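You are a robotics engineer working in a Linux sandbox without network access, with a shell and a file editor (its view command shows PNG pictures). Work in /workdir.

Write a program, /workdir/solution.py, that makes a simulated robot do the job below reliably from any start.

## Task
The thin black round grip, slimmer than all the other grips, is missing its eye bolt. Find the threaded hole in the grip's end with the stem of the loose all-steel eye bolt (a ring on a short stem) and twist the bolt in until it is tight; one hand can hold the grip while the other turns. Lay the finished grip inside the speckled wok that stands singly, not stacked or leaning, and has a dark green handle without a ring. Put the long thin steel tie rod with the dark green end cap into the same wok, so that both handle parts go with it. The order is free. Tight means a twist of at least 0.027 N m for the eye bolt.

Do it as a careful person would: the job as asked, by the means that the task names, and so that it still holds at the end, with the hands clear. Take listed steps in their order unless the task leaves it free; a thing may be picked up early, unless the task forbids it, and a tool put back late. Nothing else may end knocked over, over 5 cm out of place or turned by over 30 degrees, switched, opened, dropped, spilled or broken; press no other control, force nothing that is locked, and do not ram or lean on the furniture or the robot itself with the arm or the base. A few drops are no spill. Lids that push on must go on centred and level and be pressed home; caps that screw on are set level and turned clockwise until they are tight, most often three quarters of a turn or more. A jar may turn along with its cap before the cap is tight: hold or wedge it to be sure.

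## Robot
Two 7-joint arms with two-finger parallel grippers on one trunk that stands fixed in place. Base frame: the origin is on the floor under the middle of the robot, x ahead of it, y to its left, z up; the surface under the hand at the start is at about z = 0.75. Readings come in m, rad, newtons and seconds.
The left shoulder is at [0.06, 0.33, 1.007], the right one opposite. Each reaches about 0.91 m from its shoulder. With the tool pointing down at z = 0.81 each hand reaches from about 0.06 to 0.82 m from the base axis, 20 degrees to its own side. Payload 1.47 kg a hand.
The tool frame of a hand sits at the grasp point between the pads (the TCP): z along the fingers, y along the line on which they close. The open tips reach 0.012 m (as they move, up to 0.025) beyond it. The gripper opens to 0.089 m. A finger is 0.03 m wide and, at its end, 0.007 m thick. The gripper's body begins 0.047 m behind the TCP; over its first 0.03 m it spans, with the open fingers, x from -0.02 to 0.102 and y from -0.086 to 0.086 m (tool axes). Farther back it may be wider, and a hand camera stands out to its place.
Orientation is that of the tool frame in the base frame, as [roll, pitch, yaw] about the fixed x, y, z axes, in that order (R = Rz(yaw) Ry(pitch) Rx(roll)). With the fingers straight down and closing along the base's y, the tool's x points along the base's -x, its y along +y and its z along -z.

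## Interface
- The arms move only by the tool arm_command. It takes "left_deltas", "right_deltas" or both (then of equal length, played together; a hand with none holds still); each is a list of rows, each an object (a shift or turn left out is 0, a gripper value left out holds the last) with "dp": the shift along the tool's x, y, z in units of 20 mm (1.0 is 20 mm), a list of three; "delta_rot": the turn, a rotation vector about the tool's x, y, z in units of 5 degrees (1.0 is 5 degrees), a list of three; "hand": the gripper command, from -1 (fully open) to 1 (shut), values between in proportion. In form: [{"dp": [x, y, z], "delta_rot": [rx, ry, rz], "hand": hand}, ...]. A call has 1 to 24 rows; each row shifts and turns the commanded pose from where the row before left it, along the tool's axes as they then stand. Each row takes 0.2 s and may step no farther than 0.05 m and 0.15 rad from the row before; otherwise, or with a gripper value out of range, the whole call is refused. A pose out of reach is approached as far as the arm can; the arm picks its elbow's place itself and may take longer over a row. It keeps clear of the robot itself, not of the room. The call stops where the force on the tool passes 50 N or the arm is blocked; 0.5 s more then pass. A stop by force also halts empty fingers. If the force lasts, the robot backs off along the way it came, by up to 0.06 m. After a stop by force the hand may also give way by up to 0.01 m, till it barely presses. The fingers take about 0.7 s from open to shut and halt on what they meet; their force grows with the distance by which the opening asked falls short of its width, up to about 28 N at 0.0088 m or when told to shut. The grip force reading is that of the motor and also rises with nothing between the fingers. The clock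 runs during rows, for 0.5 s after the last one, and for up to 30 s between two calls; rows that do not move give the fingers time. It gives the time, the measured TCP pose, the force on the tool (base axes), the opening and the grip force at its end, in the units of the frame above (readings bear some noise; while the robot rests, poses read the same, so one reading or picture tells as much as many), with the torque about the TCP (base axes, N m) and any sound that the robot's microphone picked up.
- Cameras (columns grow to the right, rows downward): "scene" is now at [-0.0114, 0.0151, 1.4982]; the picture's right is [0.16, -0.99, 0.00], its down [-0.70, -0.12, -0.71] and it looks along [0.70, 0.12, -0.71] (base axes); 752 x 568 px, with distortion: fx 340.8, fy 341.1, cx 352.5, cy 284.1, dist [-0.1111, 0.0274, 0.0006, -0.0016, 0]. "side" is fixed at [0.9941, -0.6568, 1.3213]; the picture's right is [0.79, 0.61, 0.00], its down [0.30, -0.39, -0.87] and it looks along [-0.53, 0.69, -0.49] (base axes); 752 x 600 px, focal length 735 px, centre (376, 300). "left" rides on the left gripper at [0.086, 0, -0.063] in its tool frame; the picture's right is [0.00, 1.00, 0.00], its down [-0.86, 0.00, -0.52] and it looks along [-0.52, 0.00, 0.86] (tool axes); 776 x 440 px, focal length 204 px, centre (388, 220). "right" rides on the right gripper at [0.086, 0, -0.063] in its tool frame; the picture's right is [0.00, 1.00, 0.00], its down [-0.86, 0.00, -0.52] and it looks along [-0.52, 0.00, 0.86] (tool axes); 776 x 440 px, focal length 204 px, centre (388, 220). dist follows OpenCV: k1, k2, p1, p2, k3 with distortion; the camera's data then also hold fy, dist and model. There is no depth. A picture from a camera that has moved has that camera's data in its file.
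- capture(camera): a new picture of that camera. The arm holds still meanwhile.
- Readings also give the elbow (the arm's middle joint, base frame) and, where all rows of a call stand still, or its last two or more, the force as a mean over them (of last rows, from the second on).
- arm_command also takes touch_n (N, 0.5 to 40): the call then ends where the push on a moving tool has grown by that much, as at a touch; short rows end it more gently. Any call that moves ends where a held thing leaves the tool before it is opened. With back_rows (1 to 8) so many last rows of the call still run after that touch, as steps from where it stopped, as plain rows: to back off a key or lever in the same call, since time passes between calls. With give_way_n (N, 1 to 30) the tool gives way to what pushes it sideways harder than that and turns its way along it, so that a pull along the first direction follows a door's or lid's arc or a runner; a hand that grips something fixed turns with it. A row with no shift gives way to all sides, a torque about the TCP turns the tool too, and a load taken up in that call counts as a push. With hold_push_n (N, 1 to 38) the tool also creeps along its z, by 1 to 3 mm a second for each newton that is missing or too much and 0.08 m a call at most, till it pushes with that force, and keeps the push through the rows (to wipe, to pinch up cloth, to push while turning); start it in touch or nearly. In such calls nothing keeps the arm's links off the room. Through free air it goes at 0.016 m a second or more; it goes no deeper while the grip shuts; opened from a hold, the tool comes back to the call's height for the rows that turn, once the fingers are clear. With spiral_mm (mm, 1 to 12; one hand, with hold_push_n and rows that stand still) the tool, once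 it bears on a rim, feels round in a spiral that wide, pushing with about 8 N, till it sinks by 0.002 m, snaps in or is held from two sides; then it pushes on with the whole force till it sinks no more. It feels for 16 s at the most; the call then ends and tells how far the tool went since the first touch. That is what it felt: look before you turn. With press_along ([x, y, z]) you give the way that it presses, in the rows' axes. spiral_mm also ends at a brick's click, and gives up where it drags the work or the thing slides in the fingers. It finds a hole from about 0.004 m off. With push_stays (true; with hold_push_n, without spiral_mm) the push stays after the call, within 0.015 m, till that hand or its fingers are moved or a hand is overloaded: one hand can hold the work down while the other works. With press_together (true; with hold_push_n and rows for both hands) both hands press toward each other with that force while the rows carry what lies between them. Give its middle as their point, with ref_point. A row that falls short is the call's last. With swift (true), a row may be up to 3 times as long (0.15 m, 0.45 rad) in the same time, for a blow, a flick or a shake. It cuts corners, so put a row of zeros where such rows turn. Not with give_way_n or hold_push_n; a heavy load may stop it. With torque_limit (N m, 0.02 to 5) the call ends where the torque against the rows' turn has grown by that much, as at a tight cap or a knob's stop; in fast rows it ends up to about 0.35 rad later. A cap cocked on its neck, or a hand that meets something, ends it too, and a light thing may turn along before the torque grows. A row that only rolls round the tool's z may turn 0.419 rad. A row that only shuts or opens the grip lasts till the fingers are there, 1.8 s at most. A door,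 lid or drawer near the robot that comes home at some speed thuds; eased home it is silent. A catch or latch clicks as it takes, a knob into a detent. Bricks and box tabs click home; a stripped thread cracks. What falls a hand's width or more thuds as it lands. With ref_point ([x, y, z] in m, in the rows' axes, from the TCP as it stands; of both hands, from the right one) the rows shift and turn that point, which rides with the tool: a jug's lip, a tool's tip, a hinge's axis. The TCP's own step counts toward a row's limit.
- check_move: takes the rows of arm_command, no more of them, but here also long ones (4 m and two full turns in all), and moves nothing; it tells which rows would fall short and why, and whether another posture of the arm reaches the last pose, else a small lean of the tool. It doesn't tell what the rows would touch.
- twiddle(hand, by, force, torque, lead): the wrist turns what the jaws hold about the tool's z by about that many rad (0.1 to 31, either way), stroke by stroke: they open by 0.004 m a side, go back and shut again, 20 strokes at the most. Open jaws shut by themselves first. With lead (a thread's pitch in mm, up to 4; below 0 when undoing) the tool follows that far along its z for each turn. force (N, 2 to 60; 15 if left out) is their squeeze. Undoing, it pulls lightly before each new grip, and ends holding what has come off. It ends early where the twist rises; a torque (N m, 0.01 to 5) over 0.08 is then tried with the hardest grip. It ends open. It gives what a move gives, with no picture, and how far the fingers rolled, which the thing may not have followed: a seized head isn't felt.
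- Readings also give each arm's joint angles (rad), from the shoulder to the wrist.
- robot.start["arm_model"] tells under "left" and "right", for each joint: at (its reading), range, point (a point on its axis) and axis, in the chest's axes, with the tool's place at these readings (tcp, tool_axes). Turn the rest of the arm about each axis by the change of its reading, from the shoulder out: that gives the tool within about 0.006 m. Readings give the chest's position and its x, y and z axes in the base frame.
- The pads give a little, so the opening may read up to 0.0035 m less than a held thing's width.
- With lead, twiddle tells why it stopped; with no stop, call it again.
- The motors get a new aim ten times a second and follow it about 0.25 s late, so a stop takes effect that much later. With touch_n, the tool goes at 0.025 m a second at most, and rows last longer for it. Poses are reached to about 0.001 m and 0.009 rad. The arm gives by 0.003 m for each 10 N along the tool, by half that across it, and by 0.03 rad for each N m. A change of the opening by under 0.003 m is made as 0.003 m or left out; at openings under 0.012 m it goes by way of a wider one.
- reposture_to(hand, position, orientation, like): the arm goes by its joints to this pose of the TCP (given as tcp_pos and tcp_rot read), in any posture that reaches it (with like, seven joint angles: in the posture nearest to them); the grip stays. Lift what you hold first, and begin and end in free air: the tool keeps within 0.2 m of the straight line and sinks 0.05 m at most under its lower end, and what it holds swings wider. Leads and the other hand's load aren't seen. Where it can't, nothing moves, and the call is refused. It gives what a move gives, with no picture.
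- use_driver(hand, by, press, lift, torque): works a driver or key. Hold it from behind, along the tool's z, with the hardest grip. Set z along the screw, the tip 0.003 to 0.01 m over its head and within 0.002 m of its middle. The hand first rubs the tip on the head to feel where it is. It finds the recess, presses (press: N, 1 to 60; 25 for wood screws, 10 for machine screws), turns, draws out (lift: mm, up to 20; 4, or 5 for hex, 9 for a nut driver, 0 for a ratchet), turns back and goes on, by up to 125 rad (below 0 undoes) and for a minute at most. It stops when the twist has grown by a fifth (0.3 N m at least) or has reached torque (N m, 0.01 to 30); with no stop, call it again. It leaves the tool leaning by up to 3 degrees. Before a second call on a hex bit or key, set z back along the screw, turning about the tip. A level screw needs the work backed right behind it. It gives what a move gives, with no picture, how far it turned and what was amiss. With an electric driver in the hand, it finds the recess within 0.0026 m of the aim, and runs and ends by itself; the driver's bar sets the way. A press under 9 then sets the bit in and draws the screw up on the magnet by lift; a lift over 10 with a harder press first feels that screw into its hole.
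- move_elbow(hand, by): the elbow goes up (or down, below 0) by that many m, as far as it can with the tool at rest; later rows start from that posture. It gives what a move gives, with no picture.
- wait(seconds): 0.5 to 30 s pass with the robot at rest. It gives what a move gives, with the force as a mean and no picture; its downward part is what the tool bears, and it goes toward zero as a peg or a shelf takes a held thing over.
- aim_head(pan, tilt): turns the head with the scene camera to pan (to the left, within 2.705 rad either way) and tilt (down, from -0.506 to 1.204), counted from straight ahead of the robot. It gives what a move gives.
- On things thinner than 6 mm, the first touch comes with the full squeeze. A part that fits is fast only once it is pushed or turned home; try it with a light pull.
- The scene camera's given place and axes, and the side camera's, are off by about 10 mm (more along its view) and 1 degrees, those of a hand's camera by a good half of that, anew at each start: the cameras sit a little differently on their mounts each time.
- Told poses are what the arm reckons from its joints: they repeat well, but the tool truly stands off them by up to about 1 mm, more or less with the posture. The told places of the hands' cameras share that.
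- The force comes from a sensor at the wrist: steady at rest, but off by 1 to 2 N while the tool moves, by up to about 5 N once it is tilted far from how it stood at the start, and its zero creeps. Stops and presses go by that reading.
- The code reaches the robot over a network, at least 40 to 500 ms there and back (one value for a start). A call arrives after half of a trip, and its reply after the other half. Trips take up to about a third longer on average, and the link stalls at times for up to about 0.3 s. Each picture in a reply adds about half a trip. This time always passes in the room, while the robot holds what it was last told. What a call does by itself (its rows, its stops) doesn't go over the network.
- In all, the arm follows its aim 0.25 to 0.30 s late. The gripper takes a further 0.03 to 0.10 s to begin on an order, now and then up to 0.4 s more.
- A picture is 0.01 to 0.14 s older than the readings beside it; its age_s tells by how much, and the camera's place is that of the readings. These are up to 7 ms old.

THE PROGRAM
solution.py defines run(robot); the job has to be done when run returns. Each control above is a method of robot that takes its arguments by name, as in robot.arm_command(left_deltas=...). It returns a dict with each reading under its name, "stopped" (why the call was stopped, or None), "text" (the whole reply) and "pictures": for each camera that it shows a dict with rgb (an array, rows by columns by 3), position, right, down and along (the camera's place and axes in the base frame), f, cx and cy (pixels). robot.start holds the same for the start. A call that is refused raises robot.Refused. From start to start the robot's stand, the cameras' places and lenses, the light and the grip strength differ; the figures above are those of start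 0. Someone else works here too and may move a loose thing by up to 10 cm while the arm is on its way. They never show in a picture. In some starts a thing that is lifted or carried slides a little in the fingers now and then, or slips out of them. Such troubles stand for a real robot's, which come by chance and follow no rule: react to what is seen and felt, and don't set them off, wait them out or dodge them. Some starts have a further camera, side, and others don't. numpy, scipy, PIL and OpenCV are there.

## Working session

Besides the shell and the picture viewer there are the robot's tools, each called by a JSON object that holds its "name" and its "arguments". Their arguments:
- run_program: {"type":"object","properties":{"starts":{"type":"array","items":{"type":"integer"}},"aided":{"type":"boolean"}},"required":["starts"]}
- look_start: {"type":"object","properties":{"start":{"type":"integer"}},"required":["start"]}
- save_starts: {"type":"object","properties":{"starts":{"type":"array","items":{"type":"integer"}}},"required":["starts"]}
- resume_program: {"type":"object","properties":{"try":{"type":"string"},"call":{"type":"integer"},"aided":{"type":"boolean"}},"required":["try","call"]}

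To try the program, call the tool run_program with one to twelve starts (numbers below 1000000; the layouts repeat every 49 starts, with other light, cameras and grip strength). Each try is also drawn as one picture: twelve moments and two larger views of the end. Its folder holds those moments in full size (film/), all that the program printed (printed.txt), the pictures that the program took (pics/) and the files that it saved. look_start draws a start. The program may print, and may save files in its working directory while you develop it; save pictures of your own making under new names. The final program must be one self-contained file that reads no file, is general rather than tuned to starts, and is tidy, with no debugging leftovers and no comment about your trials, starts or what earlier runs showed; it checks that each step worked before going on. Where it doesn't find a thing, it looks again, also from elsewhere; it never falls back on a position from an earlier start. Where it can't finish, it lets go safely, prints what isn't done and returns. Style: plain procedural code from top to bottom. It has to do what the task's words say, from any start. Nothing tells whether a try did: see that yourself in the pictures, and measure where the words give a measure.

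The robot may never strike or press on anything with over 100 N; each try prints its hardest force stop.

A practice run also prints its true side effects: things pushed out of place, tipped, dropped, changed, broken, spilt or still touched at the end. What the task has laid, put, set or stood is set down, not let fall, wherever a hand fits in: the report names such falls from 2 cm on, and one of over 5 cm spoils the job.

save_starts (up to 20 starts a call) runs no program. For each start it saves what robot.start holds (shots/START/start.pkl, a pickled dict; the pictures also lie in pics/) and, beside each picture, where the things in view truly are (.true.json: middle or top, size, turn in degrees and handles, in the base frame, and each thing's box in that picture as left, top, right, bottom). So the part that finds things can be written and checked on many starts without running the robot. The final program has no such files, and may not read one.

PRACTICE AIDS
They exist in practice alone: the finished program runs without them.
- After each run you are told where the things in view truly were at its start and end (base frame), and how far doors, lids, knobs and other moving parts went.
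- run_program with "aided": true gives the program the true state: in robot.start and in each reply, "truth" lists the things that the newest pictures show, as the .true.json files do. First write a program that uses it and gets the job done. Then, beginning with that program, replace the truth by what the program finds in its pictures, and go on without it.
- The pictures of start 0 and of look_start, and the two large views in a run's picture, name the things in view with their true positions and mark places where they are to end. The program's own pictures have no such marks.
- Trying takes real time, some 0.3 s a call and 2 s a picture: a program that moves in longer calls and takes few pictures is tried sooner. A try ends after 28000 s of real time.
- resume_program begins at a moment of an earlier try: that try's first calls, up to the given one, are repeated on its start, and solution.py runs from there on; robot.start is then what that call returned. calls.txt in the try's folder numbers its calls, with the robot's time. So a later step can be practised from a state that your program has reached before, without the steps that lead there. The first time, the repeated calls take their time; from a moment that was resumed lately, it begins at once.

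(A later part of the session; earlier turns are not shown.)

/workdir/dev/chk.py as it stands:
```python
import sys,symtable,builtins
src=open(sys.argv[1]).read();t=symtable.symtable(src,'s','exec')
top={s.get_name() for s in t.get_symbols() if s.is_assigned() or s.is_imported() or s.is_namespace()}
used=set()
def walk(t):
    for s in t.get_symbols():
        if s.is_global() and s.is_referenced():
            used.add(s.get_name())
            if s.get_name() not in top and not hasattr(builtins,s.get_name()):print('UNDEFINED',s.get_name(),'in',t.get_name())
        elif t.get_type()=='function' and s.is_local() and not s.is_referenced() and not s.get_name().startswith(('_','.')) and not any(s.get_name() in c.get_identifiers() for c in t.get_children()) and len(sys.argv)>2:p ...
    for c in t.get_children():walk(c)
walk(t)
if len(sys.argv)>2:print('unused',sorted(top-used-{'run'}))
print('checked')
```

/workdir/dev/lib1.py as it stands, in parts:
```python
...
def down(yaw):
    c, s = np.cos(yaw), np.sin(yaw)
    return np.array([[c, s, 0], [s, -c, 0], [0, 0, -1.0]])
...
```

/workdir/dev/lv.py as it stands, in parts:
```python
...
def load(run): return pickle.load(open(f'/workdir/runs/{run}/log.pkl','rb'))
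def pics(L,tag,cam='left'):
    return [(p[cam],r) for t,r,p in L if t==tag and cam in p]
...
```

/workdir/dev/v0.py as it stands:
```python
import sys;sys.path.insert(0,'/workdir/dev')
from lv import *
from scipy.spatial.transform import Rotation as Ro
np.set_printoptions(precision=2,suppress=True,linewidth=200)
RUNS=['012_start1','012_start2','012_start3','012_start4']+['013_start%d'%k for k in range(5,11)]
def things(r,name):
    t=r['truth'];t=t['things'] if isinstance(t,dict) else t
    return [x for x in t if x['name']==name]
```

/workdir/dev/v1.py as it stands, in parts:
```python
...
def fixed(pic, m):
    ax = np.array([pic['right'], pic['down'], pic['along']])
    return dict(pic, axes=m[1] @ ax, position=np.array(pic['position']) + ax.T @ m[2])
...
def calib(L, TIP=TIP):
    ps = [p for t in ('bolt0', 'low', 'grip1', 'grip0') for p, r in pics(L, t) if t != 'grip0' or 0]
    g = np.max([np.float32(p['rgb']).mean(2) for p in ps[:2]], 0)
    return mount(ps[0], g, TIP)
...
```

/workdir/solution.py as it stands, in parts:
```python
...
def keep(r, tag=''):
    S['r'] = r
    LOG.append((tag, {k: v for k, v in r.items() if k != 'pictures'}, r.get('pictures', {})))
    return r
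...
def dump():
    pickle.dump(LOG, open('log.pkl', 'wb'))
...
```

View /workdir/view/a.png

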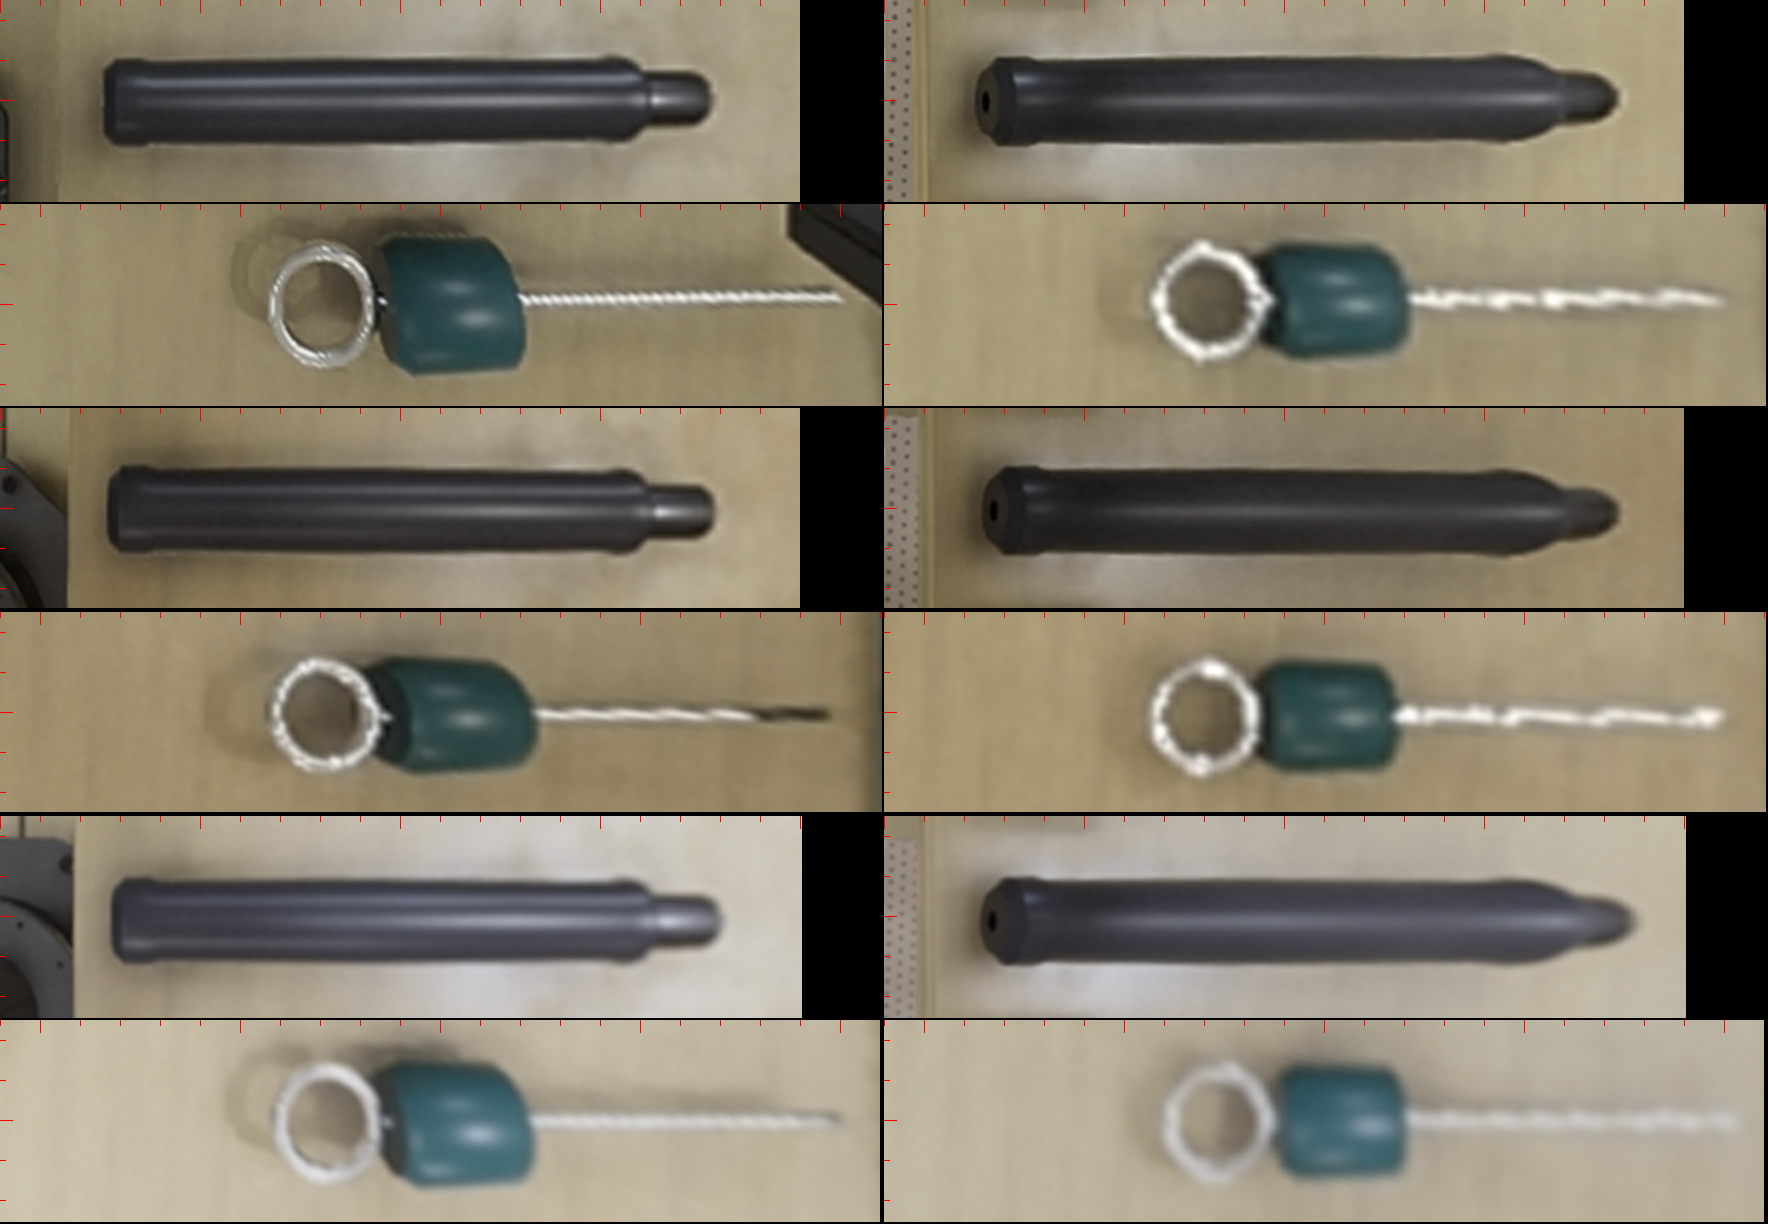

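```bash
cd /workdir && cat > dev/vis.py <<'E'
import cv2
import numpy as np
from scipy.spatial.transform import Rotation

TABLE = 0.75
WOK_RADIUS, WOK_RIM = 0.157, TABLE + 0.088
WOOD, STEEL, BLACK, GREEN = (155, 143, 118), (205, 205, 205), (50, 50, 54), (45, 85, 85)
THINGS = {
    'eye bolt': dict(height=0.003, frame=(-22, 34, 22), rings=[0], bars=[(13, 28, 1.8, STEEL)], coarse=0.0015),
    'grip': dict(height=0.011, frame=(-82, 86, 20), rings=[], bars=[(-74, 60, 11, BLACK), (60, 77, 6.5, BLACK)], coarse=0.003),
    'tie rod': dict(height=0.014, frame=(-48, 100, 22), rings=[-29], bars=[(-15, 19, 14, GREEN), (19, 99, 1.8, STEEL)], coarse=0.003),
}


def heading(angle):
    return np.array([np.cos(angle), np.sin(angle), 0.0])


def pixel_of(view, points):
    seen = (points - view['position']) @ view['axes'].T
    return seen[..., :2] / np.maximum(seen[..., 2:], 1e-3) * view['f'] + [view['cx'] - 0.5, view['cy'] - 0.5]


def flat_view(view, corner, across, down, size):
    """The picture as it lies on a plane: its pixel (column, row) is the point corner + column * across + row * down."""
    lens = np.array([[view['f'], 0, view['cx'] - 0.5], [0, view['f'], view['cy'] - 0.5], [0, 0, 1]])
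    warp = lens @ view['axes'] @ np.c_[across, down, corner - view['position']]
    return cv2.warpPerspective(np.float32(view['rgb']), warp, size, flags=cv2.INTER_LINEAR | cv2.WARP_INVERSE_MAP,
                               borderValue=WOOD)


def drawing(thing, pitch):
    back, front, side = thing['frame']
    columns, rows = round((front - back) / pitch / 1000), round(2 * side / pitch / 1000)
    x, y = np.meshgrid(back + (np.arange(4 * columns) - 1.5) * pitch * 250, -side + (np.arange(4 * rows) - 1.5) * pitch * 250)
    image = np.full(x.shape + (3,), WOOD, np.float32)
    for start, end, half_width, colour in thing['bars']:
        image[(x > start) & (x < end) & (abs(y) < half_width)] = colour
    for middle in thing['rings']:
        image[abs(np.hypot(x - middle, y) - 12.5) < 1.8] = STEEL
    return cv2.GaussianBlur(cv2.resize(image, (columns, rows), interpolation=cv2.INTER_AREA), (0, 0), 0.7)


def best_match(view, thing, middle, reach, angles, pitch, far_edge):
    template = drawing(thing, pitch)
    back, _, side = np.array(thing['frame']) / 1000
    steps = np.arange(-round(reach / pitch), round(reach / pitch) + 1)
    size = (len(steps) + template.shape[1] - 1, len(steps) + template.shape[0] - 1)
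    middle = np.array([middle[0], middle[1], TABLE + thing['height']])
    best = (-1, middle, 0)
    for angle in angles:
        along, across = heading(angle), heading(angle + np.pi / 2)
        corner = middle + along * (back + steps[0] * pitch) + across * (steps[0] * pitch - side)
        scores = cv2.matchTemplate(flat_view(view, corner, along * pitch, across * pitch, size), template, cv2.TM_CCOEFF_NORMED)
        ahead = middle[0] + pitch * (steps * along[0] + steps[:, None] * across[0])
        scores[(ahead < 0.17) | (ahead > far_edge)] = -1
        _, score, _, (column, row) = cv2.minMaxLoc(scores)
        if score > best[0]:
            best = (score, middle + pitch * (steps[column] * along + steps[row] * across), angle)
    return best


def locate(view, name, middle, reach, far_edge):
    thing = THINGS[name]
    _, place, _ = best_match(view, thing, middle, reach, np.radians(np.arange(0, 360, 10)), thing['coarse'], far_edge)
    _, place, angle = best_match(view, thing, place, 0.015, np.radians(np.arange(0, 360, 3)), 0.001, far_edge)
    return best_match(view, thing, place, 0.002, angle + np.radians(np.arange(-6, 6.1, 0.5)), 0.0005, far_edge)


def locate_wok(view, middle, reach):
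    pitch, margin = 0.002, round(WOK_RADIUS / 0.002) + 2
    count = 2 * round(reach / pitch)
    corner = np.array([middle[0] - reach, middle[1] - reach, WOK_RIM])
    flat = flat_view(view, corner - [margin * pitch, margin * pitch, 0], [pitch, 0, 0], [0, pitch, 0], (count + 2 * margin,) * 2)
    light = np.log(cv2.GaussianBlur(flat.mean(axis=2), (0, 0), 0.7) + 10)
    scores = np.zeros((count, count))
    for angle in np.radians(np.arange(0, 360, 4)):
        (x0, y0), (x1, y1) = (np.int32(np.round(heading(angle)[:2] * radius / pitch)) + margin for radius in (WOK_RADIUS, WOK_RADIUS - 0.006))
        scores += np.clip((light[y0:y0 + count, x0:x0 + count] - light[y1:y1 + count, x1:x1 + count]) / 0.25, -1, 1) / 90
    _, score, _, (column, row) = cv2.minMaxLoc(scores)
    cv2.circle(scores, (column, row), 25, -1, -1)
    return score, corner + [column * pitch, row * pitch, 0], scores.max()
E
cat > dev/t1.py <<'E'
__name__='x';exec(open('/workdir/dev/v1.py').read())
import vis,time
NM={'eye bolt':'eye bolt','grip':'thin round grip','tie rod':'tie rod end cap'}
def true(r,name):
    t=things(r,NM[name])
    if not t:return None
    t=min(t,key=lambda t:t['centre'][0]);c=np.array(t['centre'])
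    if c[2]>0.77 or c[0]>0.55:return None
    a=np.radians(t.get('yaw',-90)+90)
    return (c-vis.heading(a)*0.006 if name=='eye bolt' else c),a
for name in NM:
  print(name)
  for run in RUNS:
    L=load(run);m=calib(L);w=things(L[0][1],'speckled wok')[0]['centre'];out=''
    for t in {'eye bolt':('survey','low','grip1','bolt0','bolt1','bolt2'),'grip':('survey','grip1','grip2'),'tie rod':('survey','low','bolt0')}[name]:
        for p,r in pics(L,t):
            tr=true(r,name)
            if tr is None: continue
            t0=time.time()
            s,c,a=vis.locate(fixed(p,m),name,*(([0.4,0],0.45) if t in('survey','low') else (tr[0],0.12)),w[0]-0.15)
            out+=' | %s %.2f %5.1f %5.1f %5.1f'%(t,s,*(c-tr[0])[:2]*1e3,np.degrees((a-tr[1]+np.pi)%(2*np.pi)-np.pi))
    print(run[4:],out)
print('time',time.time()-t0)
for run in RUNS+['014_start5','014_start7','014_start9']:
    L=load(run);m=calib(L);w=np.array(things(L[0][1],'speckled wok')[0]['centre']);out=''
    for t in('survey','wok','over','up'):
        for p,r in pics(L,t):
            s,c,s2=vis.locate_wok(fixed(p,m),[0.7,0.05],0.4)
            out+=' | %s %.2f %.2f %5.1f %5.1f'%(t,s,s2,*(c-w)[:2]*1e3)
    print(run[4:],out)
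E
time python3 dev/t1.py
```

```text
eye bolt
start1  | survey 0.60  -2.5   0.5   0.0 | bolt0 0.47   0.5  -0.0  -2.0 | bolt1 0.53   1.4  -0.3 -152.0 | bolt2 0.52   1.1  -0.5 -145.5
start2  | survey 0.40  77.5 -411.9 100.0 | bolt0 0.35  36.3 -12.8 -105.5 | bolt1 0.45   1.9  -1.2 -153.0 | bolt2 0.46   1.2  -1.6 -148.5
start3  | survey 0.70   1.0  -1.0  -2.0 | bolt0 0.36  53.4  -5.6  66.0 | bolt1 0.48   0.2  -0.4 -152.5 | bolt2 0.44   0.0   0.0 -145.5
start4  | survey 0.40  84.1 -410.2 107.0 | bolt0 0.36  55.7  -4.8  71.5 | bolt1 0.39   2.4  -0.2 -152.5 | bolt2 0.38   1.8  -0.2 -135.0
start5  | survey 0.62   0.5  -1.0  -2.0 | low 0.63   1.5  -0.5   1.0 | grip1 0.54   1.5  -0.5  -1.0
start6  | survey 0.70   0.5   1.0  -1.0 | low 0.65   1.0   1.0   0.0 | grip1 0.57   1.0   0.5  -1.0
start7  | survey 0.52   3.0  -0.0  -1.5 | low 0.40  70.7 -192.1 114.5 | grip1 0.46   2.5   0.0  -1.0
start8  | survey 0.44 -24.3 126.5  83.0 | low 0.38 -16.3 -34.7 -120.5 | grip1 0.32  22.9 -65.8 163.0
start9  | survey 0.75   1.5  -1.0   0.5 | low 0.72   1.5   0.0   0.0 | grip1 0.52   0.5  -0.5  -1.0
start10  | survey 0.39  60.0  -6.2 -117.5 | low 0.39  53.2  21.9 145.0 | grip1 0.37 -77.6 123.8  82.0
grip
start1  | survey 0.81  -6.5   1.5   0.5 | grip1 0.87  -1.0   0.0   0.0 | grip2 0.90  -1.5  -0.5   0.0
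start2  | survey 0.86  -1.0   1.0   0.0 | grip1 0.83   0.5  -0.5   0.0 | grip2 0.87  -0.5  -1.0   0.0
start3  | survey 0.82  -2.5   0.5  -0.5 | grip1 0.85  -0.5  -0.0  -0.5 | grip2 0.88   1.0  -0.0  -0.5
start4  | survey 0.83   0.0   1.5   0.5
start5  | survey 0.86  -3.0   0.5   0.0 | grip1 0.84   0.0   0.0   0.0 | grip2 0.72  -5.8  -1.6   0.0
start6  | survey 0.80  -2.0   2.5   1.0 | grip1 0.85  -0.0   0.5   0.5 | grip2 0.90  -0.5   1.0   0.5
start7  | survey 0.79  -1.5   2.0   1.0 | grip1 0.80   1.0   0.5   0.0 | grip2 0.87   0.0   0.5   0.0
start8  | survey 0.86  -1.5   0.5   0.0 | grip1 0.80  -1.0   0.0   0.0 | grip2 0.87  -1.0   0.0   0.0
start9  | survey 0.82  -1.5   0.5   0.0 | grip1 0.82  -0.5   0.0   0.0 | grip2 0.88   0.0   0.5   0.0
start10  | survey 0.88   1.0   2.0   0.5 | grip1 0.86   1.0   1.0   0.0 | grip2 0.88  -2.5   1.0   0.0
tie rod
start1  | survey 0.83  -3.5   0.5  -1.0 | bolt0 0.69  -3.5  -9.4 -22.5
start2  | survey 0.81   0.5  -0.5   0.0 | bolt0 0.72  -0.1  -1.4  -1.0
start3  | survey 0.85   0.0  -1.0  -0.5 | bolt0 0.70  -1.0  -0.5  -1.0
start4  | survey 0.83   0.4  -0.3   0.0 | bolt0 0.68  -0.5  -0.5  -0.5
start5  | survey 0.85  -0.5  -1.5  -0.5 | low 0.66   0.5  -4.7 101.5
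start6  | survey 0.86  -1.5   1.0   0.0 | low 0.77  -0.1   0.5   0.5
start7  | survey 0.79   1.0   0.0  -0.5 | low 0.74   1.5  -0.0   0.0
start8  | survey 0.81   0.0  -1.5   0.0 | low 0.68  -1.2  -1.0   0.0
start9  | survey 0.86  -0.5  -1.0   0.0 | low 0.64  18.2  12.4 -66.0
start10  | survey 0.80   2.0   0.0   0.0 | low 0.74  -0.1   0.2   0.5
time 2.341351270675659
start1  | survey 0.57 0.35 -11.0  -0.0
start2  | survey 0.73 0.35   1.0  -2.0
start3  | survey 0.70 0.40  -3.0  -6.0
start4  | survey 0.80 0.40  -1.0  -0.0
start5  | survey 0.69 0.36  -5.0  -2.0 | wok 1.00 0.46  -3.0  -2.0
start6  | survey 0.74 0.41  -7.0   2.0 | wok 1.00 0.47  -5.0   2.0
start7  | survey 0.87 0.35  -1.0  -0.0 | wok 1.00 0.50  -1.0  -0.0
start8  | survey 0.82 0.40  -3.0  -2.0 | wok 1.00 0.41  -1.0  -2.0
start9  | survey 0.60 0.39  -5.0  -0.0 | wok 1.00 0.45  -3.0  -0.0
start10  | survey 0.81 0.34   3.0   2.0 | wok 1.00 0.50   3.0  -0.0
start5  | survey 0.69 0.36  -5.0  -2.0 | wok 1.00 0.46  -3.0  -2.0 | over 0.79 0.41  -1.0   2.0 | up 0.89 0.40  -1.0  -0.0
start7  | survey 0.87 0.36  -1.0  -0.0 | wok 1.00 0.49   1.0   2.0 | over 0.67 0.34   1.0  -0.0 | up 0.74 0.38   1.0   2.0
start9  | survey 0.60 0.37  -5.0   2.0 | wok 1.00 0.44  -3.0  -0.0 | over 0.69 0.44   1.0  -0.0 | up 0.82 0.36   1.0  -0.0
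real	2m28.380s
user	2m14.495s
sys	0m6.738s
```

```bash
cd /workdir && python3 - <<'E'
s=open('dev/vis.py').read()
s=s.replace("coarse=0.0015)","coarse=0.0015, weights=(0, 1))").replace("BLACK)], coarse=0.003)","BLACK)], coarse=0.003, weights=(1, 0))").replace("STEEL)], coarse=0.003)","STEEL)], coarse=0.002, weights=(1, 4))")
s=s.replace("def best_match(","""def marks(image, thing, pitch):
    light = np.log(cv2.GaussianBlur(image, (0, 0), max(0.4, 0.0007 / pitch)) + 10)
    width = 2 * round(0.004 / pitch) + 1
    ridges = cv2.morphologyEx(light[..., 2], cv2.MORPH_TOPHAT, cv2.getStructuringElement(cv2.MORPH_ELLIPSE, (width, width)))
    return np.dstack([light[..., 0] * thing['weights'][0], np.minimum(ridges, 0.2) * thing['weights'][1]])


def best_match(""")
s=s.replace("template = drawing(thing, pitch)","template = marks(drawing(thing, pitch), thing, pitch)")
s=s.replace("flat_view(view, corner, along * pitch, across * pitch, size), template","marks(flat_view(view, corner, along * pitch, across * pitch, size), thing, pitch), template")
open('dev/vis.py','w').write(s)
s=open('dev/t1.py').read()
s=s[:s.index("for run in RUNS+")].replace("for name in NM:","for name in sys.argv[1:]:")
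open('dev/t1.py','w').write(s)
E
(python3 dev/t1.py 'eye bolt' > /tmp/a.txt &  python3 dev/t1.py 'tie rod' grip >/tmp/b.txt; wait); cat /tmp/a.txt /tmp/b.txt
```

```text
eye bolt
start1  | survey 0.88 -30.0 125.9   5.5 | bolt0 0.83   0.5  -0.0  -2.0 | bolt1 0.77   1.5  -0.5   0.5 | bolt2 0.76   1.1  -0.5   0.5
start2  | survey 0.81 -24.1 128.1 111.0 | bolt0 0.70 -25.1 132.0 -84.0 | bolt1 0.72   2.0  -1.5  -1.5 | bolt2 0.72   1.5  -1.6  -0.5
start3  | survey 0.85 -23.7 125.7   3.5 | bolt0 0.71 -25.7 132.1 -87.5 | bolt1 0.74   0.5  -0.5   0.0 | bolt2 0.71  -0.4  -0.9   2.0
start4  | survey 0.86 -25.9 126.5   5.0 | bolt0 0.69 -25.0 131.1  72.5 | bolt1 0.66   2.8   0.2   0.0 | bolt2 0.65   1.6  -0.1 -121.5
start5  | survey 0.83 -25.0 125.5 100.5 | low 0.87   1.5  -0.5   1.0 | grip1 0.91   1.5  -0.5  -1.0
start6  | survey 0.92   0.5   1.0  -1.5 | low 0.90   1.0   1.0  -0.5 | grip1 0.91   1.0   0.5  -0.5
start7  | survey 0.91   3.0  -0.0  -1.0 | low 0.81 -22.0 127.5 -177.0 | grip1 0.90   2.5   0.0  -0.5
start8  | survey 0.79 -24.3 126.7 107.5 | low 0.82   1.0  -0.5   1.0 | grip1 0.86   1.0  -1.0   0.0
start9  | survey 0.94   1.5  -1.0   0.0 | low 0.93   1.5  -0.0  -1.0 | grip1 0.89   0.5  -0.5  -0.5
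start10  | survey 0.82 -24.0 127.1   3.0 | low 0.76 -23.0 130.2 -91.0 | grip1 0.84   2.5   1.5  -1.0
time 0.6057643890380859
tie rod
start1  | survey 0.92  -3.5   0.5  -1.0 | bolt0 0.79  -1.0  -0.0  -1.5
start2  | survey 0.90   1.0  -0.5   0.0 | bolt0 0.82   0.0  -1.0  -1.0
start3  | survey 0.90   0.0  -1.0  -0.5 | bolt0 0.78  -1.0  -0.5  -1.0
start4  | survey 0.91   0.5  -0.5   0.0 | bolt0 0.77   0.0  -0.5  -0.5
start5  | survey 0.92  -0.5  -1.5  -0.5 | low 0.75   0.0  -1.0  -1.0
start6  | survey 0.92  -1.0   1.0   0.0 | low 0.84   0.0   0.5   0.0
start7  | survey 0.90   1.0   0.0  -0.5 | low 0.85   1.5   0.0   0.0
start8  | survey 0.89   0.0  -1.5   0.0 | low 0.76  -1.0  -1.0   0.0
start9  | survey 0.91  -0.5  -1.0   0.0 | low 0.62  22.5 -258.7 -114.0
start10  | survey 0.90   2.0   0.0   0.0 | low 0.84   0.5   0.5   0.0
grip
start1  | survey 0.89  -6.0   1.5   0.5 | grip1 0.92  -1.5   0.0   0.0 | grip2 0.91  -2.5  -0.5   0.0
start2  | survey 0.92  -1.0   1.0   0.0 | grip1 0.88   0.0  -0.5   0.0 | grip2 0.89  -2.5  -1.0   0.0
start3  | survey 0.88  -2.5   1.0   0.0 | grip1 0.89  -1.0   0.0  -0.5 | grip2 0.90  -2.5   0.0   0.0
start4  | survey 0.91   0.0   1.5   0.5
start5  | survey 0.92  -2.5   0.5   0.0 | grip1 0.91   0.0   0.0   0.0 | grip2 0.75  -6.3  -1.7   0.0
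start6  | survey 0.89  -1.5   2.5   1.0 | grip1 0.91  -0.0   0.5   0.5 | grip2 0.92  -1.5   0.5   0.5
start7  | survey 0.88  -1.5   2.0   0.5 | grip1 0.86   1.0   0.5   0.0 | grip2 0.89  -2.5   0.5   0.0
start8  | survey 0.92  -1.5   0.5   0.0 | grip1 0.87  -1.0   0.0   0.0 | grip2 0.89  -4.0   0.0   0.0
start9  | survey 0.88  -1.0   0.5   0.0 | grip1 0.89  -0.5   0.0   0.0 | grip2 0.91  -1.5   0.5   0.0
start10  | survey 0.93   1.0   2.0   0.5 | grip1 0.91   1.0   1.0   0.0 | grip2 0.90  -2.5   1.0   0.0
time 0.7047593593597412
```

```bash
cd /workdir && python3 -c "
import pickle;s=pickle.load(open('shots/0/start.pkl','rb'));print(s['arm_model']['left']['range']);print([k for k in s]);print(s['text'])" && cat > dev/main.py <<'E'
"""Screws the loose eye bolt into the thin grip and lays the tie rod and the grip into the single speckled wok.

The left hand looks, picks and carries. It passes the eye bolt to the right hand, stem down, and holds the grip upright
while the right hand feels for the hole and turns the bolt in. Lengths are in metres, those of drawings in millimetres.
"""
import cv2
import numpy as np
from scipy.spatial.transform import Rotation

TABLE = 0.75
WOK_RADIUS, WOK_RIM = 0.157, TABLE + 0.088
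UP = np.array([0.0, 0.0, 1.0])
FULL_OPENING = 0.089
FINGERTIP = np.array([0.0135, 0.049, 0.012])
WOOD, STEEL, BLACK, GREEN = (155, 143, 118), (205, 205, 205), (50, 50, 54), (45, 85, 85)

# Each thing is drawn from above, along the axis from its ring or blunt end to its thin end. On that axis the hand
# looks from "look" and grasps at "hold", and "middle" is half way along it.
THINGS = {
    'tie rod': dict(frame=(-48, 100, 22), rings=[-29], bars=[(-15, 19, 14, GREEN), (19, 99, 1.8, STEEL)],
                    height=0.014, weights=(1, 4), pitch=0.002, least=0.7,
                    look=0.06, hold=0.002, middle=0.027, opening=0.048, clearance=0.004, width=0.028),
    'eye bolt': dict(frame=(-22, 34, 22), rings=[0], bars=[(13, 28, 1.8, STEEL)],
                     height=0.003, weights=(0, 1), pitch=0.0015, least=0.58,
                     look=0.02, hold=0.009, middle=0.006, opening=0.041, clearance=0.0, width=0.029),
    'grip': dict(frame=(-82, 86, 20), rings=[], bars=[(-74, 60, 11, BLACK), (60, 77, 6.5, BLACK)],
                 height=0.011, weights=(1, 0), pitch=0.003, least=0.75,
                 look=0.03, hold=-0.031, middle=-0.016, opening=0.043, clearance=0.003, width=0.022),
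}

# The left hand works level, with its x up; the right hand points down and closes along the left hand's z.
LEVEL_YAW = np.radians(-100)
TURNING_YAW = LEVEL_YAW - np.pi / 2
RING_IN_LEFT = np.array([0.009, 0.0, 0.0225])
AXIS_DEPTH, HOLE_HEIGHT, STEM_REACH = 0.0155, 0.044, 0.0455
WIRE = 0.0046
TIGHT = 0.12

NOW = {}
KNOWN = {}


class Trouble(Exception):
    """A step did not work."""


# ---------------------------------------------------------------------------------------------------------- moving

def heading(angle):
    return np.array([np.cos(angle), np.sin(angle), 0.0])


def wrap(angle):
    return (angle + np.pi) % (2 * np.pi) - np.pi


def at_height(point, height):
    return np.array([point[0], point[1], height])


def pointing_down(yaw):
    return np.c_[heading(yaw), heading(yaw - np.pi / 2), -UP]


def pose(hand):
    return np.array(NOW[hand + '_tcp_pos']), Rotation.from_euler('xyz', NOW[hand + '_tcp_rot']).as_matrix()


def shoulder(hand):
    return np.array([0.06, 0.33 if hand == 'left' else -0.33])


def command(robot, hand, rows, **options):
    """Plays the rows and tells whether all of them ran."""
    for first in range(0, len(rows), 24):
        NOW.update(robot.arm_command(**{hand + '_deltas': rows[first:first + 24]}, **options))
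        if NOW['stopped']:
            return False
    return True


def glide(robot, hand, target, axes=None, step=0.04, **options):
    position, present = pose(hand)
    turn = np.zeros(3) if axes is None else Rotation.from_matrix(present.T @ axes).as_rotvec()
    count = int(max(np.linalg.norm(target - position) / step, np.linalg.norm(turn) / 0.14)) + 1
    rows = []
    for done in range(count):
        frame = present @ Rotation.from_rotvec(turn * done / count).as_matrix()
        rows.append({'dp': (frame.T @ (target - position) / count / 0.02).tolist(),
                     'delta_rot': (np.degrees(turn) / count / 5).tolist()})
    return command(robot, hand, rows, **options)


def move(robot, hand, target, axes=None, step=0.04, within=0.01):
    for _ in range(3):
        if not glide(robot, hand, target, axes, step):
            raise Trouble('the %s hand was stopped on its way' % hand)
        if np.linalg.norm(pose(hand)[0] - target) < within:
            return
    if np.linalg.norm(pose(hand)[0] - target) > max(within, 0.004):
        raise Trouble('the %s hand cannot reach its aim' % hand)


def travel(robot, hand, target, yaw, within=0.01):
    """Goes to the target pointing down, turning the way round that the wrist allows."""
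    position, present = pose(hand)
    sense = 1 if hand == 'left' else -1
    start = np.arctan2(present[1, 1], present[0, 1]) + np.pi / 2
    before, after = (np.arctan2(*(point[:2] - shoulder(hand))[::-1]) for point in (position, target))
    wrist = NOW[hand + '_joint angles'][6] - sense * (after - before)
    turn = sense * (wrap(wrist + sense * (yaw - start)) - wrist)
    legs = int(abs(turn) / 2.5) + 1
    for leg in range(1, legs):
        move(robot, hand, position + (target - position) * leg / legs, pointing_down(start + turn * leg / legs))
    move(robot, hand, target, pointing_down(yaw), within=within)


def shift(robot, hand, by, step=0.015):
    move(robot, hand, pose(hand)[0] + by, step=step)


def touch_down(robot, hand, lowest, step=0.003):
    """Lowers the hand gently and tells whether it met something."""
    return not glide(robot, hand, at_height(pose(hand)[0], lowest), step=step, touch_n=1.5)


def jaws(robot, hand, opening):
    command(robot, hand, [{'hand': 1 - 2 * opening / FULL_OPENING}])


def check_hold(hand, name, width, slack=0.003):
    if abs(NOW[hand + '_grip_width'] - width) > slack:
        raise Trouble('the %s hand has no good hold of the %s' % (hand, name))


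# ---------------------------------------------------------------------------------------------------------- seeing

def find_fingertip(grey, side):
    outline = np.array([[-6, 0], [6, 0], [7, 2], [9.5, 3], [13, 17], [-16.5, 17]]) * [-side, 1] + [18, 7]
    shape = cv2.fillPoly(np.ones((96, 144), np.float32), [np.int32(outline * 4)], 0)
    left, top = grey.shape[1] // 2 + side * 100 - 60, grey.shape[0] // 2 + 5
    window = cv2.resize(grey[top:top + 100, left:left + 120], None, fx=4, fy=4, interpolation=cv2.INTER_CUBIC)
    _, score, _, corner = cv2.minMaxLoc(cv2.matchTemplate(window, cv2.GaussianBlur(shape, (0, 0), 3), cv2.TM_CCOEFF_NORMED))
    return score, np.array(corner) / 4 + [left + 18, top + 7]


def calibrate(robot):
    """Works out how the left camera sits on its mount from where it sees the open fingertips."""
    jaws(robot, 'left', FULL_OPENING)
    brightest = 0
    for count, (x, y) in enumerate([(0.31, -0.02), (0.33, 0.06), (0.29, 0.14), (0.36, 0.1), (0.27, 0.0)]):
        travel(robot, 'left', np.array([x, y, TABLE + 0.17]), np.pi)
        picture = robot.capture(camera='left')['pictures']['left']
        brightest = np.maximum(brightest, np.float32(picture['rgb']).mean(axis=2))
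        (first_score, first), (second_score, second) = find_fingertip(brightest, -1), find_fingertip(brightest, 1)
        if count and min(first_score, second_score) > 0.85:
            break
    else:
        raise Trouble('the left camera does not show its fingertips clearly')
    depth = picture['f'] * 2 * FINGERTIP[1] / np.linalg.norm(second - first)
    seen = np.append(((first + second) / 2 - [picture['cx'], picture['cy']]) / picture['f'], 1) * depth
    position, axes = pose('left')
    told = np.array([picture['right'], picture['down'], picture['along']])
    roll = Rotation.from_rotvec(UP * np.arctan2(*(second - first)[::-1])).as_matrix()
    KNOWN['mount'] = roll, told @ (position + axes @ (FINGERTIP * [1, 0, 1]) - picture['position']) - roll.T @ seen


def look(robot):
    picture = robot.capture(camera='left')['pictures']['left']
    told = np.array([picture['right'], picture['down'], picture['along']])
    roll, offset = KNOWN['mount']
    lens = np.array([[picture['f'], 0, picture['cx'] - 0.5], [0, picture['f'], picture['cy'] - 0.5], [0, 0, 1]])
    return {'rgb': np.float32(picture['rgb']), 'position': picture['position'] + told.T @ offset, 'lens': lens @ roll @ told}


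def flat_view(view, corner, across, down, size):
    """The picture laid on a plane: its pixel (column, row) shows the point corner + column * across + row * down."""
    warp = view['lens'] @ np.c_[across, down, corner - view['position']]
    return cv2.warpPerspective(view['rgb'], warp, size, flags=cv2.INTER_LINEAR | cv2.WARP_INVERSE_MAP, borderValue=WOOD)


def drawing(thing, pitch):
    back, front, side = thing['frame']
    columns, rows = round((front - back) / pitch / 1000), round(2 * side / pitch / 1000)
    x, y = np.meshgrid(back + (np.arange(4 * columns) - 1.5) * pitch * 250, (np.arange(4 * rows) - 1.5) * pitch * 250 - side)
    image = np.full(x.shape + (3,), WOOD, np.float32)
    for start, end, half_width, colour in thing['bars']:
        image[(x > start) & (x < end) & (abs(y) < half_width)] = colour
    for middle in thing['rings']:
        image[abs(np.hypot(x - middle, y) - 12.5) < 1.8] = STEEL
    return cv2.GaussianBlur(cv2.resize(image, (columns, rows), interpolation=cv2.INTER_AREA), (0, 0), 0.7)


def marks(image, thing, pitch):
    """What a thing is known by: dark bodies and the thin bright lines of steel."""
    light = np.log(cv2.GaussianBlur(image, (0, 0), max(0.4, 0.0007 / pitch)) + 10)
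    width = 2 * round(0.004 / pitch) + 1
    lines = cv2.morphologyEx(light[..., 2], cv2.MORPH_TOPHAT, cv2.getStructuringElement(cv2.MORPH_ELLIPSE, (width, width)))
    return np.dstack([light[..., 0] * thing['weights'][0], np.minimum(lines, 0.2) * thing['weights'][1]])


def best_match(view, thing, middle, reach, angles, pitch):
    """The score, place and heading that fit the thing best on the free table before the wok."""
    template = marks(drawing(thing, pitch), thing, pitch)
    back, _, side = np.array(thing['frame']) / 1000
    steps = pitch * np.arange(-round(reach / pitch), round(reach / pitch) + 1)
    size = (len(steps) + template.shape[1] - 1, len(steps) + template.shape[0] - 1)
    middle = at_height(middle, TABLE + thing['height'])
    best = (-1, middle, 0)
    for angle in angles:
        along, across = heading(angle), heading(angle + np.pi / 2)
        corner = middle + along * (steps[0] + back) + across * (steps[0] - side)
        flat = flat_view(view, corner, along * pitch, across * pitch, size)
        scores = cv2.matchTemplate(marks(flat, thing, pitch), template, cv2.TM_CCOEFF_NORMED)
        ahead = middle[0] + steps * along[0] + steps[:, None] * across[0]
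        scores[(ahead < 0.18) | (ahead > KNOWN['wok'][0] - 0.15)] = -1
        _, score, _, (column, row) = cv2.minMaxLoc(scores)
        if score > best[0]:
            best = (score, middle + steps[column] * along + steps[row] * across, angle)
    return best


def locate(view, name, middle, reach):
    thing = THINGS[name]
    _, place, _ = best_match(view, thing, middle, reach, np.radians(np.arange(0, 360, 10)), thing['pitch'])
    _, place, angle = best_match(view, thing, place, 0.015, np.radians(np.arange(0, 360, 3)), 0.001)
    score, place, angle = best_match(view, thing, place, 0.002, angle + np.radians(np.arange(-6, 6.1, 0.5)), 0.0005)
    return (place, angle) if score > thing['least'] else None


def locate_wok(view, middle, reach, least):
    """Only a wok that stands singly has a whole, level rim at one wok's height above the table."""
    pitch = 0.002
    margin, count = round(WOK_RADIUS / pitch) + 2, 2 * round(reach / pitch)
    corner = at_height(np.array(middle) - reach, WOK_RIM)
    flat = flat_view(view, corner - [margin * pitch, margin * pitch, 0], [pitch, 0, 0], [0, pitch, 0], (count + 2 * margin,) * 2)
    light = np.log(cv2.GaussianBlur(flat.mean(axis=2), (0, 0), 0.7) + 10)
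    scores = np.zeros((count, count))
    for angle in np.radians(np.arange(0, 360, 4)):
        rim, inside = (np.int32(np.round(heading(angle) * radius / pitch)) + margin for radius in (WOK_RADIUS, WOK_RADIUS - 0.006))
        rise = light[rim[1]:, rim[0]:][:count, :count] - light[inside[1]:, inside[0]:][:count, :count]
        scores += np.clip(rise / 0.25, -1, 1) / 90
    _, score, _, (column, row) = cv2.minMaxLoc(scores)
    return corner + [column * pitch, row * pitch, 0] if score > least else None


def wok_contents(view, wok):
    """The line along which something coloured already lies in the wok: its offset from the middle and its heading."""
    pitch, half = 0.002, 50
    flat = flat_view(view, at_height(wok - half * pitch, TABLE + 0.016), [pitch, 0, 0], [0, pitch, 0], (2 * half, 2 * half))
    rows, columns = np.nonzero(np.ptp(flat, axis=2) > np.maximum(45, 0.45 * flat.max(axis=2)))
    points = (np.c_[columns, rows] - half) * pitch
    points = points[np.linalg.norm(points, axis=1) < half * pitch]
    if len(points) < 50:
        return 0.03, -np.pi / 2
    along = np.linalg.eigh(np.cov(points.T))[1][:, 1]
    yaw = np.arctan2(-abs(along[1]), -along[0] * np.sign(along[1]))
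    return points.mean(axis=0) @ heading(yaw + np.pi / 2)[:2], yaw


def find_wok(robot):
    leaning = Rotation.from_rotvec([0, -0.26, 0]).as_matrix() @ pointing_down(np.pi)
    for x, y in [(0.56, 0.1), (0.55, 0.22), (0.5, -0.02), (0.46, 0.1)]:
        move(robot, 'left', np.array([x, y, TABLE + 0.35]), leaning)
        view = look(robot)
        wok = locate_wok(view, (0.7, 0.05), 0.4, 0.75)
        if wok is not None:
            KNOWN['wok'], KNOWN['contents'] = wok, wok_contents(view, wok)
            return
    raise Trouble('no wok that stands singly is to be seen')


def search(robot, name):
    for lookout in [(0.39, 0.0, 0.28), (0.34, -0.18, 0.2), (0.36, 0.18, 0.2), (0.46, 0.0, 0.2), (0.3, 0.0, 0.2)]:
        travel(robot, 'left', np.array(lookout) + TABLE * UP, np.pi)
        found = locate(look(robot), name, lookout, 0.45)
        if found:
            return found
    raise Trouble('the %s is not to be seen on the table' % name)


# ------------------------------------------------------------------------------------------------ picking and laying

def approach(robot, name):
    """Brings the left hand just over the thing, looking anew at each stop, and gives its place and heading."""
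    thing = THINGS[name]
    place, angle = search(robot, name)
    close = False
    for _ in range(10):
        offset, height = (thing['hold'], 0.06) if close else (thing['look'], 0.13)
        travel(robot, 'left', at_height(place + heading(angle) * offset, TABLE + height), angle + np.pi)
        found = locate(look(robot), name, place, 0.12)
        if found:
            steady = np.linalg.norm(found[0] - place) < (0.007 if close else 0.02) and abs(wrap(found[1] - angle)) < 0.2
            if steady and close:
                return found
            (place, angle), close = found, steady
        elif close:
            close = False
        else:
            place, angle = search(robot, name)
    raise Trouble('the %s is not seen steadily' % name)


def pick(robot, name):
    thing = THINGS[name]
    jaws(robot, 'left', 0.06)
    place, angle = approach(robot, name)
    jaws(robot, 'left', thing['opening'])
    spot = at_height(place + heading(angle) * thing['hold'], TABLE + 0.055)
    travel(robot, 'left', spot, angle + np.pi, within=0.001)
    if not touch_down(robot, 'left', TABLE + 0.015, step=0.002) or pose('left')[0][2] > TABLE + 0.029:
        raise Trouble('the fingers did not get down beside the %s' % name)
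    if thing['clearance']:
        shift(robot, 'left', UP * thing['clearance'])
    jaws(robot, 'left', 0)
    KNOWN['left spot'] = spot, angle + np.pi
    check_hold('left', name, thing['width'])
    shift(robot, 'left', UP * 0.04, step=0.01)
    check_hold('left', name, thing['width'])


def place_in_wok(name, gap):
    """The tool's pose over the wok, beside what lies in it, leaning outward as far as the reach demands."""
    thing = THINGS[name]
    offset, yaw = KNOWN['contents']
    target = KNOWN['wok'] + heading(yaw + np.pi / 2) * (offset - gap) + heading(yaw) * (thing['middle'] - thing['hold'])
    lean = np.clip((np.linalg.norm(target[:2] - shoulder('left')) - 0.695) / 0.24, 0, 0.5)
    return target + UP * 0.047, Rotation.from_rotvec(heading(yaw) * lean).as_matrix() @ pointing_down(yaw)


def lay_in_wok(robot, name, gap):
    width = THINGS[name]['width']
    travel(robot, 'left', KNOWN['wok'] + [-0.26, -0.03, 0.047], KNOWN['contents'][1])
    move(robot, 'left', *place_in_wok(name, gap))
    wok = locate_wok(look(robot), KNOWN['wok'], 0.12, 0.55)
    if wok is not None:
        KNOWN['wok'] = wok
    over, axes = place_in_wok(name, gap)
    if np.linalg.norm(over - pose('left')[0]) > 0.015:
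        move(robot, 'left', over, axes)
    move(robot, 'left', at_height(over, WOK_RIM - 0.008), axes, step=0.02)
    touched = touch_down(robot, 'left', TABLE + 0.02)
    check_hold('left', name, width)
    if not touched or pose('left')[0][2] > WOK_RIM - 0.02:
        raise Trouble('the %s did not come to rest in the wok' % name)
    jaws(robot, 'left', width + 0.008)
    move(robot, 'left', over + UP * 0.02, axes, step=0.02)


# --------------------------------------------------------------------------------------------------- fitting the bolt

def hold_level(robot):
    """Brings the left hand over the middle of the table and turns it so that its load stands upright."""
    spot = np.array([KNOWN['wok'][0] - 0.32, -0.02, TABLE + 0.14])
    travel(robot, 'left', spot, np.pi)
    move(robot, 'left', spot, np.c_[UP, np.cross(heading(LEVEL_YAW), UP), heading(LEVEL_YAW)], within=0.002)
    return pose('left')


def rest_right(robot):
    travel(robot, 'right', np.array([0.36, -0.42, TABLE + 0.25]), TURNING_YAW)


def pinch_ring(robot):
    jaws(robot, 'right', 0.008)
    jaws(robot, 'right', 0)
    check_hold('right', 'eye bolt', WIRE, 0.001)


def hand_over_bolt(robot):
    """Passes the bolt by its ring to the right hand and gives that hand's offset from the left with the stem in line."""
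    left, axes = hold_level(robot)
    check_hold('left', 'eye bolt', THINGS['eye bolt']['width'])
    ring = left + axes @ RING_IN_LEFT
    jaws(robot, 'right', 0.025)
    travel(robot, 'right', ring + [0, -0.06, 0.09], TURNING_YAW)
    travel(robot, 'right', ring + UP * 0.045, TURNING_YAW, within=0.0008)
    if not touch_down(robot, 'right', ring[2] + 0.026, step=0.002):
        raise Trouble('the right hand did not meet the left fingers')
    shift(robot, 'right', UP * 0.001)
    pinch_ring(robot)

    # The left fingers clamp the stem, which straightens it, while the right ones take a deeper hold.
    jaws(robot, 'left', 0.04)
    shift(robot, 'right', UP * 0.025 + axes[:, 2] * (AXIS_DEPTH - RING_IN_LEFT[2]))
    check_hold('right', 'eye bolt', WIRE, 0.001)
    jaws(robot, 'left', 0)
    check_hold('left', 'eye bolt', WIRE, 0.0015)
    jaws(robot, 'right', 0.02)
    shift(robot, 'right', UP * -0.014)
    pinch_ring(robot)
    offset = pose('right')[0] - pose('left')[0]
    jaws(robot, 'left', 0.06)
    shift(robot, 'right', UP * 0.04)
    rest_right(robot)
    check_hold('right', 'eye bolt', WIRE, 0.001)
    return offset


def turn_right(robot, angle, degrees_a_row, **options):
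    count = int(abs(np.degrees(angle)) / degrees_a_row) + 1
    return command(robot, 'right', [{'delta_rot': [0, 0, np.degrees(angle) / count / 5]}] * count, **options)


def start_thread(robot, offset):
    """Feels the stem into the hole, turns it under a light push and pulls to learn whether the thread has caught."""
    left, _ = hold_level(robot)
    check_hold('left', 'grip', THINGS['grip']['width'])
    over = at_height(left + offset, left[2] + HOLE_HEIGHT + STEM_REACH + 0.02)
    travel(robot, 'right', over + [0, -0.06, 0.04], TURNING_YAW)
    for spiral in (4, 7):
        travel(robot, 'right', over, TURNING_YAW, within=0.0006)
        check_hold('right', 'eye bolt', WIRE, 0.001)
        weight = np.array(NOW['right_force'])
        if not touch_down(robot, 'right', over[2] - 0.036, step=0.002):
            raise Trouble('the stem did not meet the grip')
        command(robot, 'right', [{}] * 2, hold_push_n=6, spiral_mm=spiral)
        turn_right(robot, np.pi, 12, hold_push_n=4)
        depth = pose('right')[0][2]
        for _ in range(12):
            shift(robot, 'right', UP * 0.0015)
            if NOW['right_force'][2] < weight[2] - 1.5:
                return weight, depth
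            if pose('right')[0][2] > depth + 0.005:
                break
        move(robot, 'right', at_height(pose('right')[0], over[2]))
    raise Trouble('the thread did not catch')


def snug_up(robot):
    """Turns on in small steps and tells whether the bolt resists as a tight one does."""
    for _ in range(8):
        command(robot, 'right', [{'delta_rot': [0, 0, 0.6]}, {}, {}])
        if NOW['right_ft_torque'][2] > KNOWN['idle twist'] + TIGHT:
            return True
    return False


def screw_in(robot, weight, depth):
    """Turns the bolt by half turns, centring the hand on the bolt by the side force of each."""
    first_force = weight
    for _ in range(24):
        if NOW['right_joint angles'][6] > 0.3:
            centring = np.clip(((first_force + NOW['right_force']) / 2 - weight) / 1400, -0.002, 0.002)
            jaws(robot, 'right', 0.044)
            KNOWN['idle twist'] = NOW['right_ft_torque'][2]
            position = pose('right')[0]
            move(robot, 'right', at_height(position + centring, depth - 0.004))
            turn_right(robot, -np.pi, 22)
            jaws(robot, 'right', 0)
            first_force = np.array(NOW['right_force'])
        check_hold('right', 'eye bolt', WIRE, 0.0015)
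        check_hold('left', 'grip', THINGS['grip']['width'])
        if not turn_right(robot, 1.0 - NOW['right_joint angles'][6], 8, torque_limit=0.06) and snug_up(robot):
            jaws(robot, 'right', 0.044)
            shift(robot, 'right', UP * 0.06)
            rest_right(robot)
            return
    raise Trouble('the bolt does not get tight')


# ------------------------------------------------------------------------------------------------------------ the job

def run(robot):
    NOW.update(robot.start)
    rest_right(robot)
    calibrate(robot)
    find_wok(robot)
    pick(robot, 'tie rod')
    lay_in_wok(robot, 'tie rod', 0.042)
    pick(robot, 'eye bolt')
    offset = hand_over_bolt(robot)
    pick(robot, 'grip')
    screw_in(robot, *start_thread(robot, offset))
    lay_in_wok(robot, 'grip', 0.072)
    travel(robot, 'left', np.array([0.38, 0.15, TABLE + 0.3]), np.pi)
E
cat > dev/tail.py <<'E'


import inspect, pickle, traceback
_LOG = []
class _Proxy:
    def __init__(self, robot):
        self._r = robot; self.start = robot.start; self.Refused = robot.Refused
        _LOG.append(('start', {k: v for k, v in robot.start.items() if k != 'pictures'}, robot.start.get('pictures', {})))
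    def __getattr__(self, name):
        def call(**kw):
            stack = [f.function for f in inspect.stack(0)[1:] if f.filename.endswith('solution.py')]
            r = getattr(self._r, name)(**kw)
            d = {k: v for k, v in r.items() if k != 'pictures'}
            d['call'] = name; d['args'] = kw; d['stack'] = stack[::-1]; d['known'] = dict(KNOWN)
            _LOG.append((stack[2] if name == 'capture' and stack[0] == 'look' and stack[1] == 'x' else stack[1] if stack[0] == 'look' else stack[0], d, r.get('pictures', {})))
            return r
        return call
_run = run
def run(robot):
    try:
        _run(_Proxy(robot))
    except Exception as e:
        print('EXC', repr(e)[:200], [f.name for f in traceback.extract_tb(e.__traceback__)][1:])
    finally:
        pickle.dump(_LOG, open('log.pkl', 'wb'))
E
cat dev/main.py dev/tail.py > solution.py; python3 dev/chk.py dev/main.py u
```

```text
[[-3.05433, 3.05433], [-2.02458, 2.05949], [-3.05433, 3.05433], [-0.05236, 3.15905], [-3.05433, 3.05433], [-1.65806, 3.10669], [-3.05433, 3.05433]]
['stopped', 'text', 'time', 'left_tcp_pos', 'left_tcp_rot', 'left_force', 'left_ft_torque', 'left_grip_width', 'left_finger_force', 'left_joint angles', 'left_elbow', 'right_tcp_pos', 'right_tcp_rot', 'right_force', 'right_ft_torque', 'right_grip_width', 'right_finger_force', 'right_joint angles', 'right_elbow', 'chest position', 'chest axes', 'head pan, tilt', 'pictures', 'arm_model']
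time: 0.0
left_tcp_pos: [0.3546, 0.1665, 1.1153]
left_tcp_rot: [-3.141, 0.002, -3.142]
left_force: [0.0, 0.0, 0.0]
left_ft_torque: [0.0, 0.0, 0.0]
left_grip_width: 0.0888
left_finger_force: 0.0
left_joint angles: [0.916, -0.49, -0.297, 2.054, -0.14, 1.559, -2.487]
left_elbow: [0.0152, 0.4129, 1.289]
right_tcp_pos: [0.4064, -0.2221, 1.0885]
right_tcp_rot: [-3.141, 0.0, 3.141]
right_force: [0.0, 0.0, 0.0]
right_ft_torque: [0.0, 0.0, 0.0]
right_grip_width: 0.0888
right_finger_force: 0.0
right_joint angles: [1.37, -0.613, -0.764, 2.054, -0.408, 1.559, -2.431]
right_elbow: [0.068, -0.4719, 1.2689]
chest position: [0.0, -0.0001, 1.0071]
chest axes: [[1.0, -0.0002, 0.0], [0.0002, 1.0, 0.0], [0.0, 0.0, 1.0]]
head pan, tilt: [0.166, 0.787]
unused []
checked
```

```bash
cd /workdir && python3 - <<'E'
s=open('dev/main.py').read()
s=s.replace("""    start = np.arctan2(present[1, 1], present[0, 1]) + np.pi / 2
""","""    start = np.arctan2(present[1, 1], present[0, 1]) + np.pi / 2
    if present[2, 2] > -0.7:
        move(robot, hand, position, pointing_down(start))
""")
open('dev/main.py','w').write(s)
E
cat dev/main.py dev/tail.py > solution.py; python3 dev/chk.py solution.py
```

```text
checked
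```

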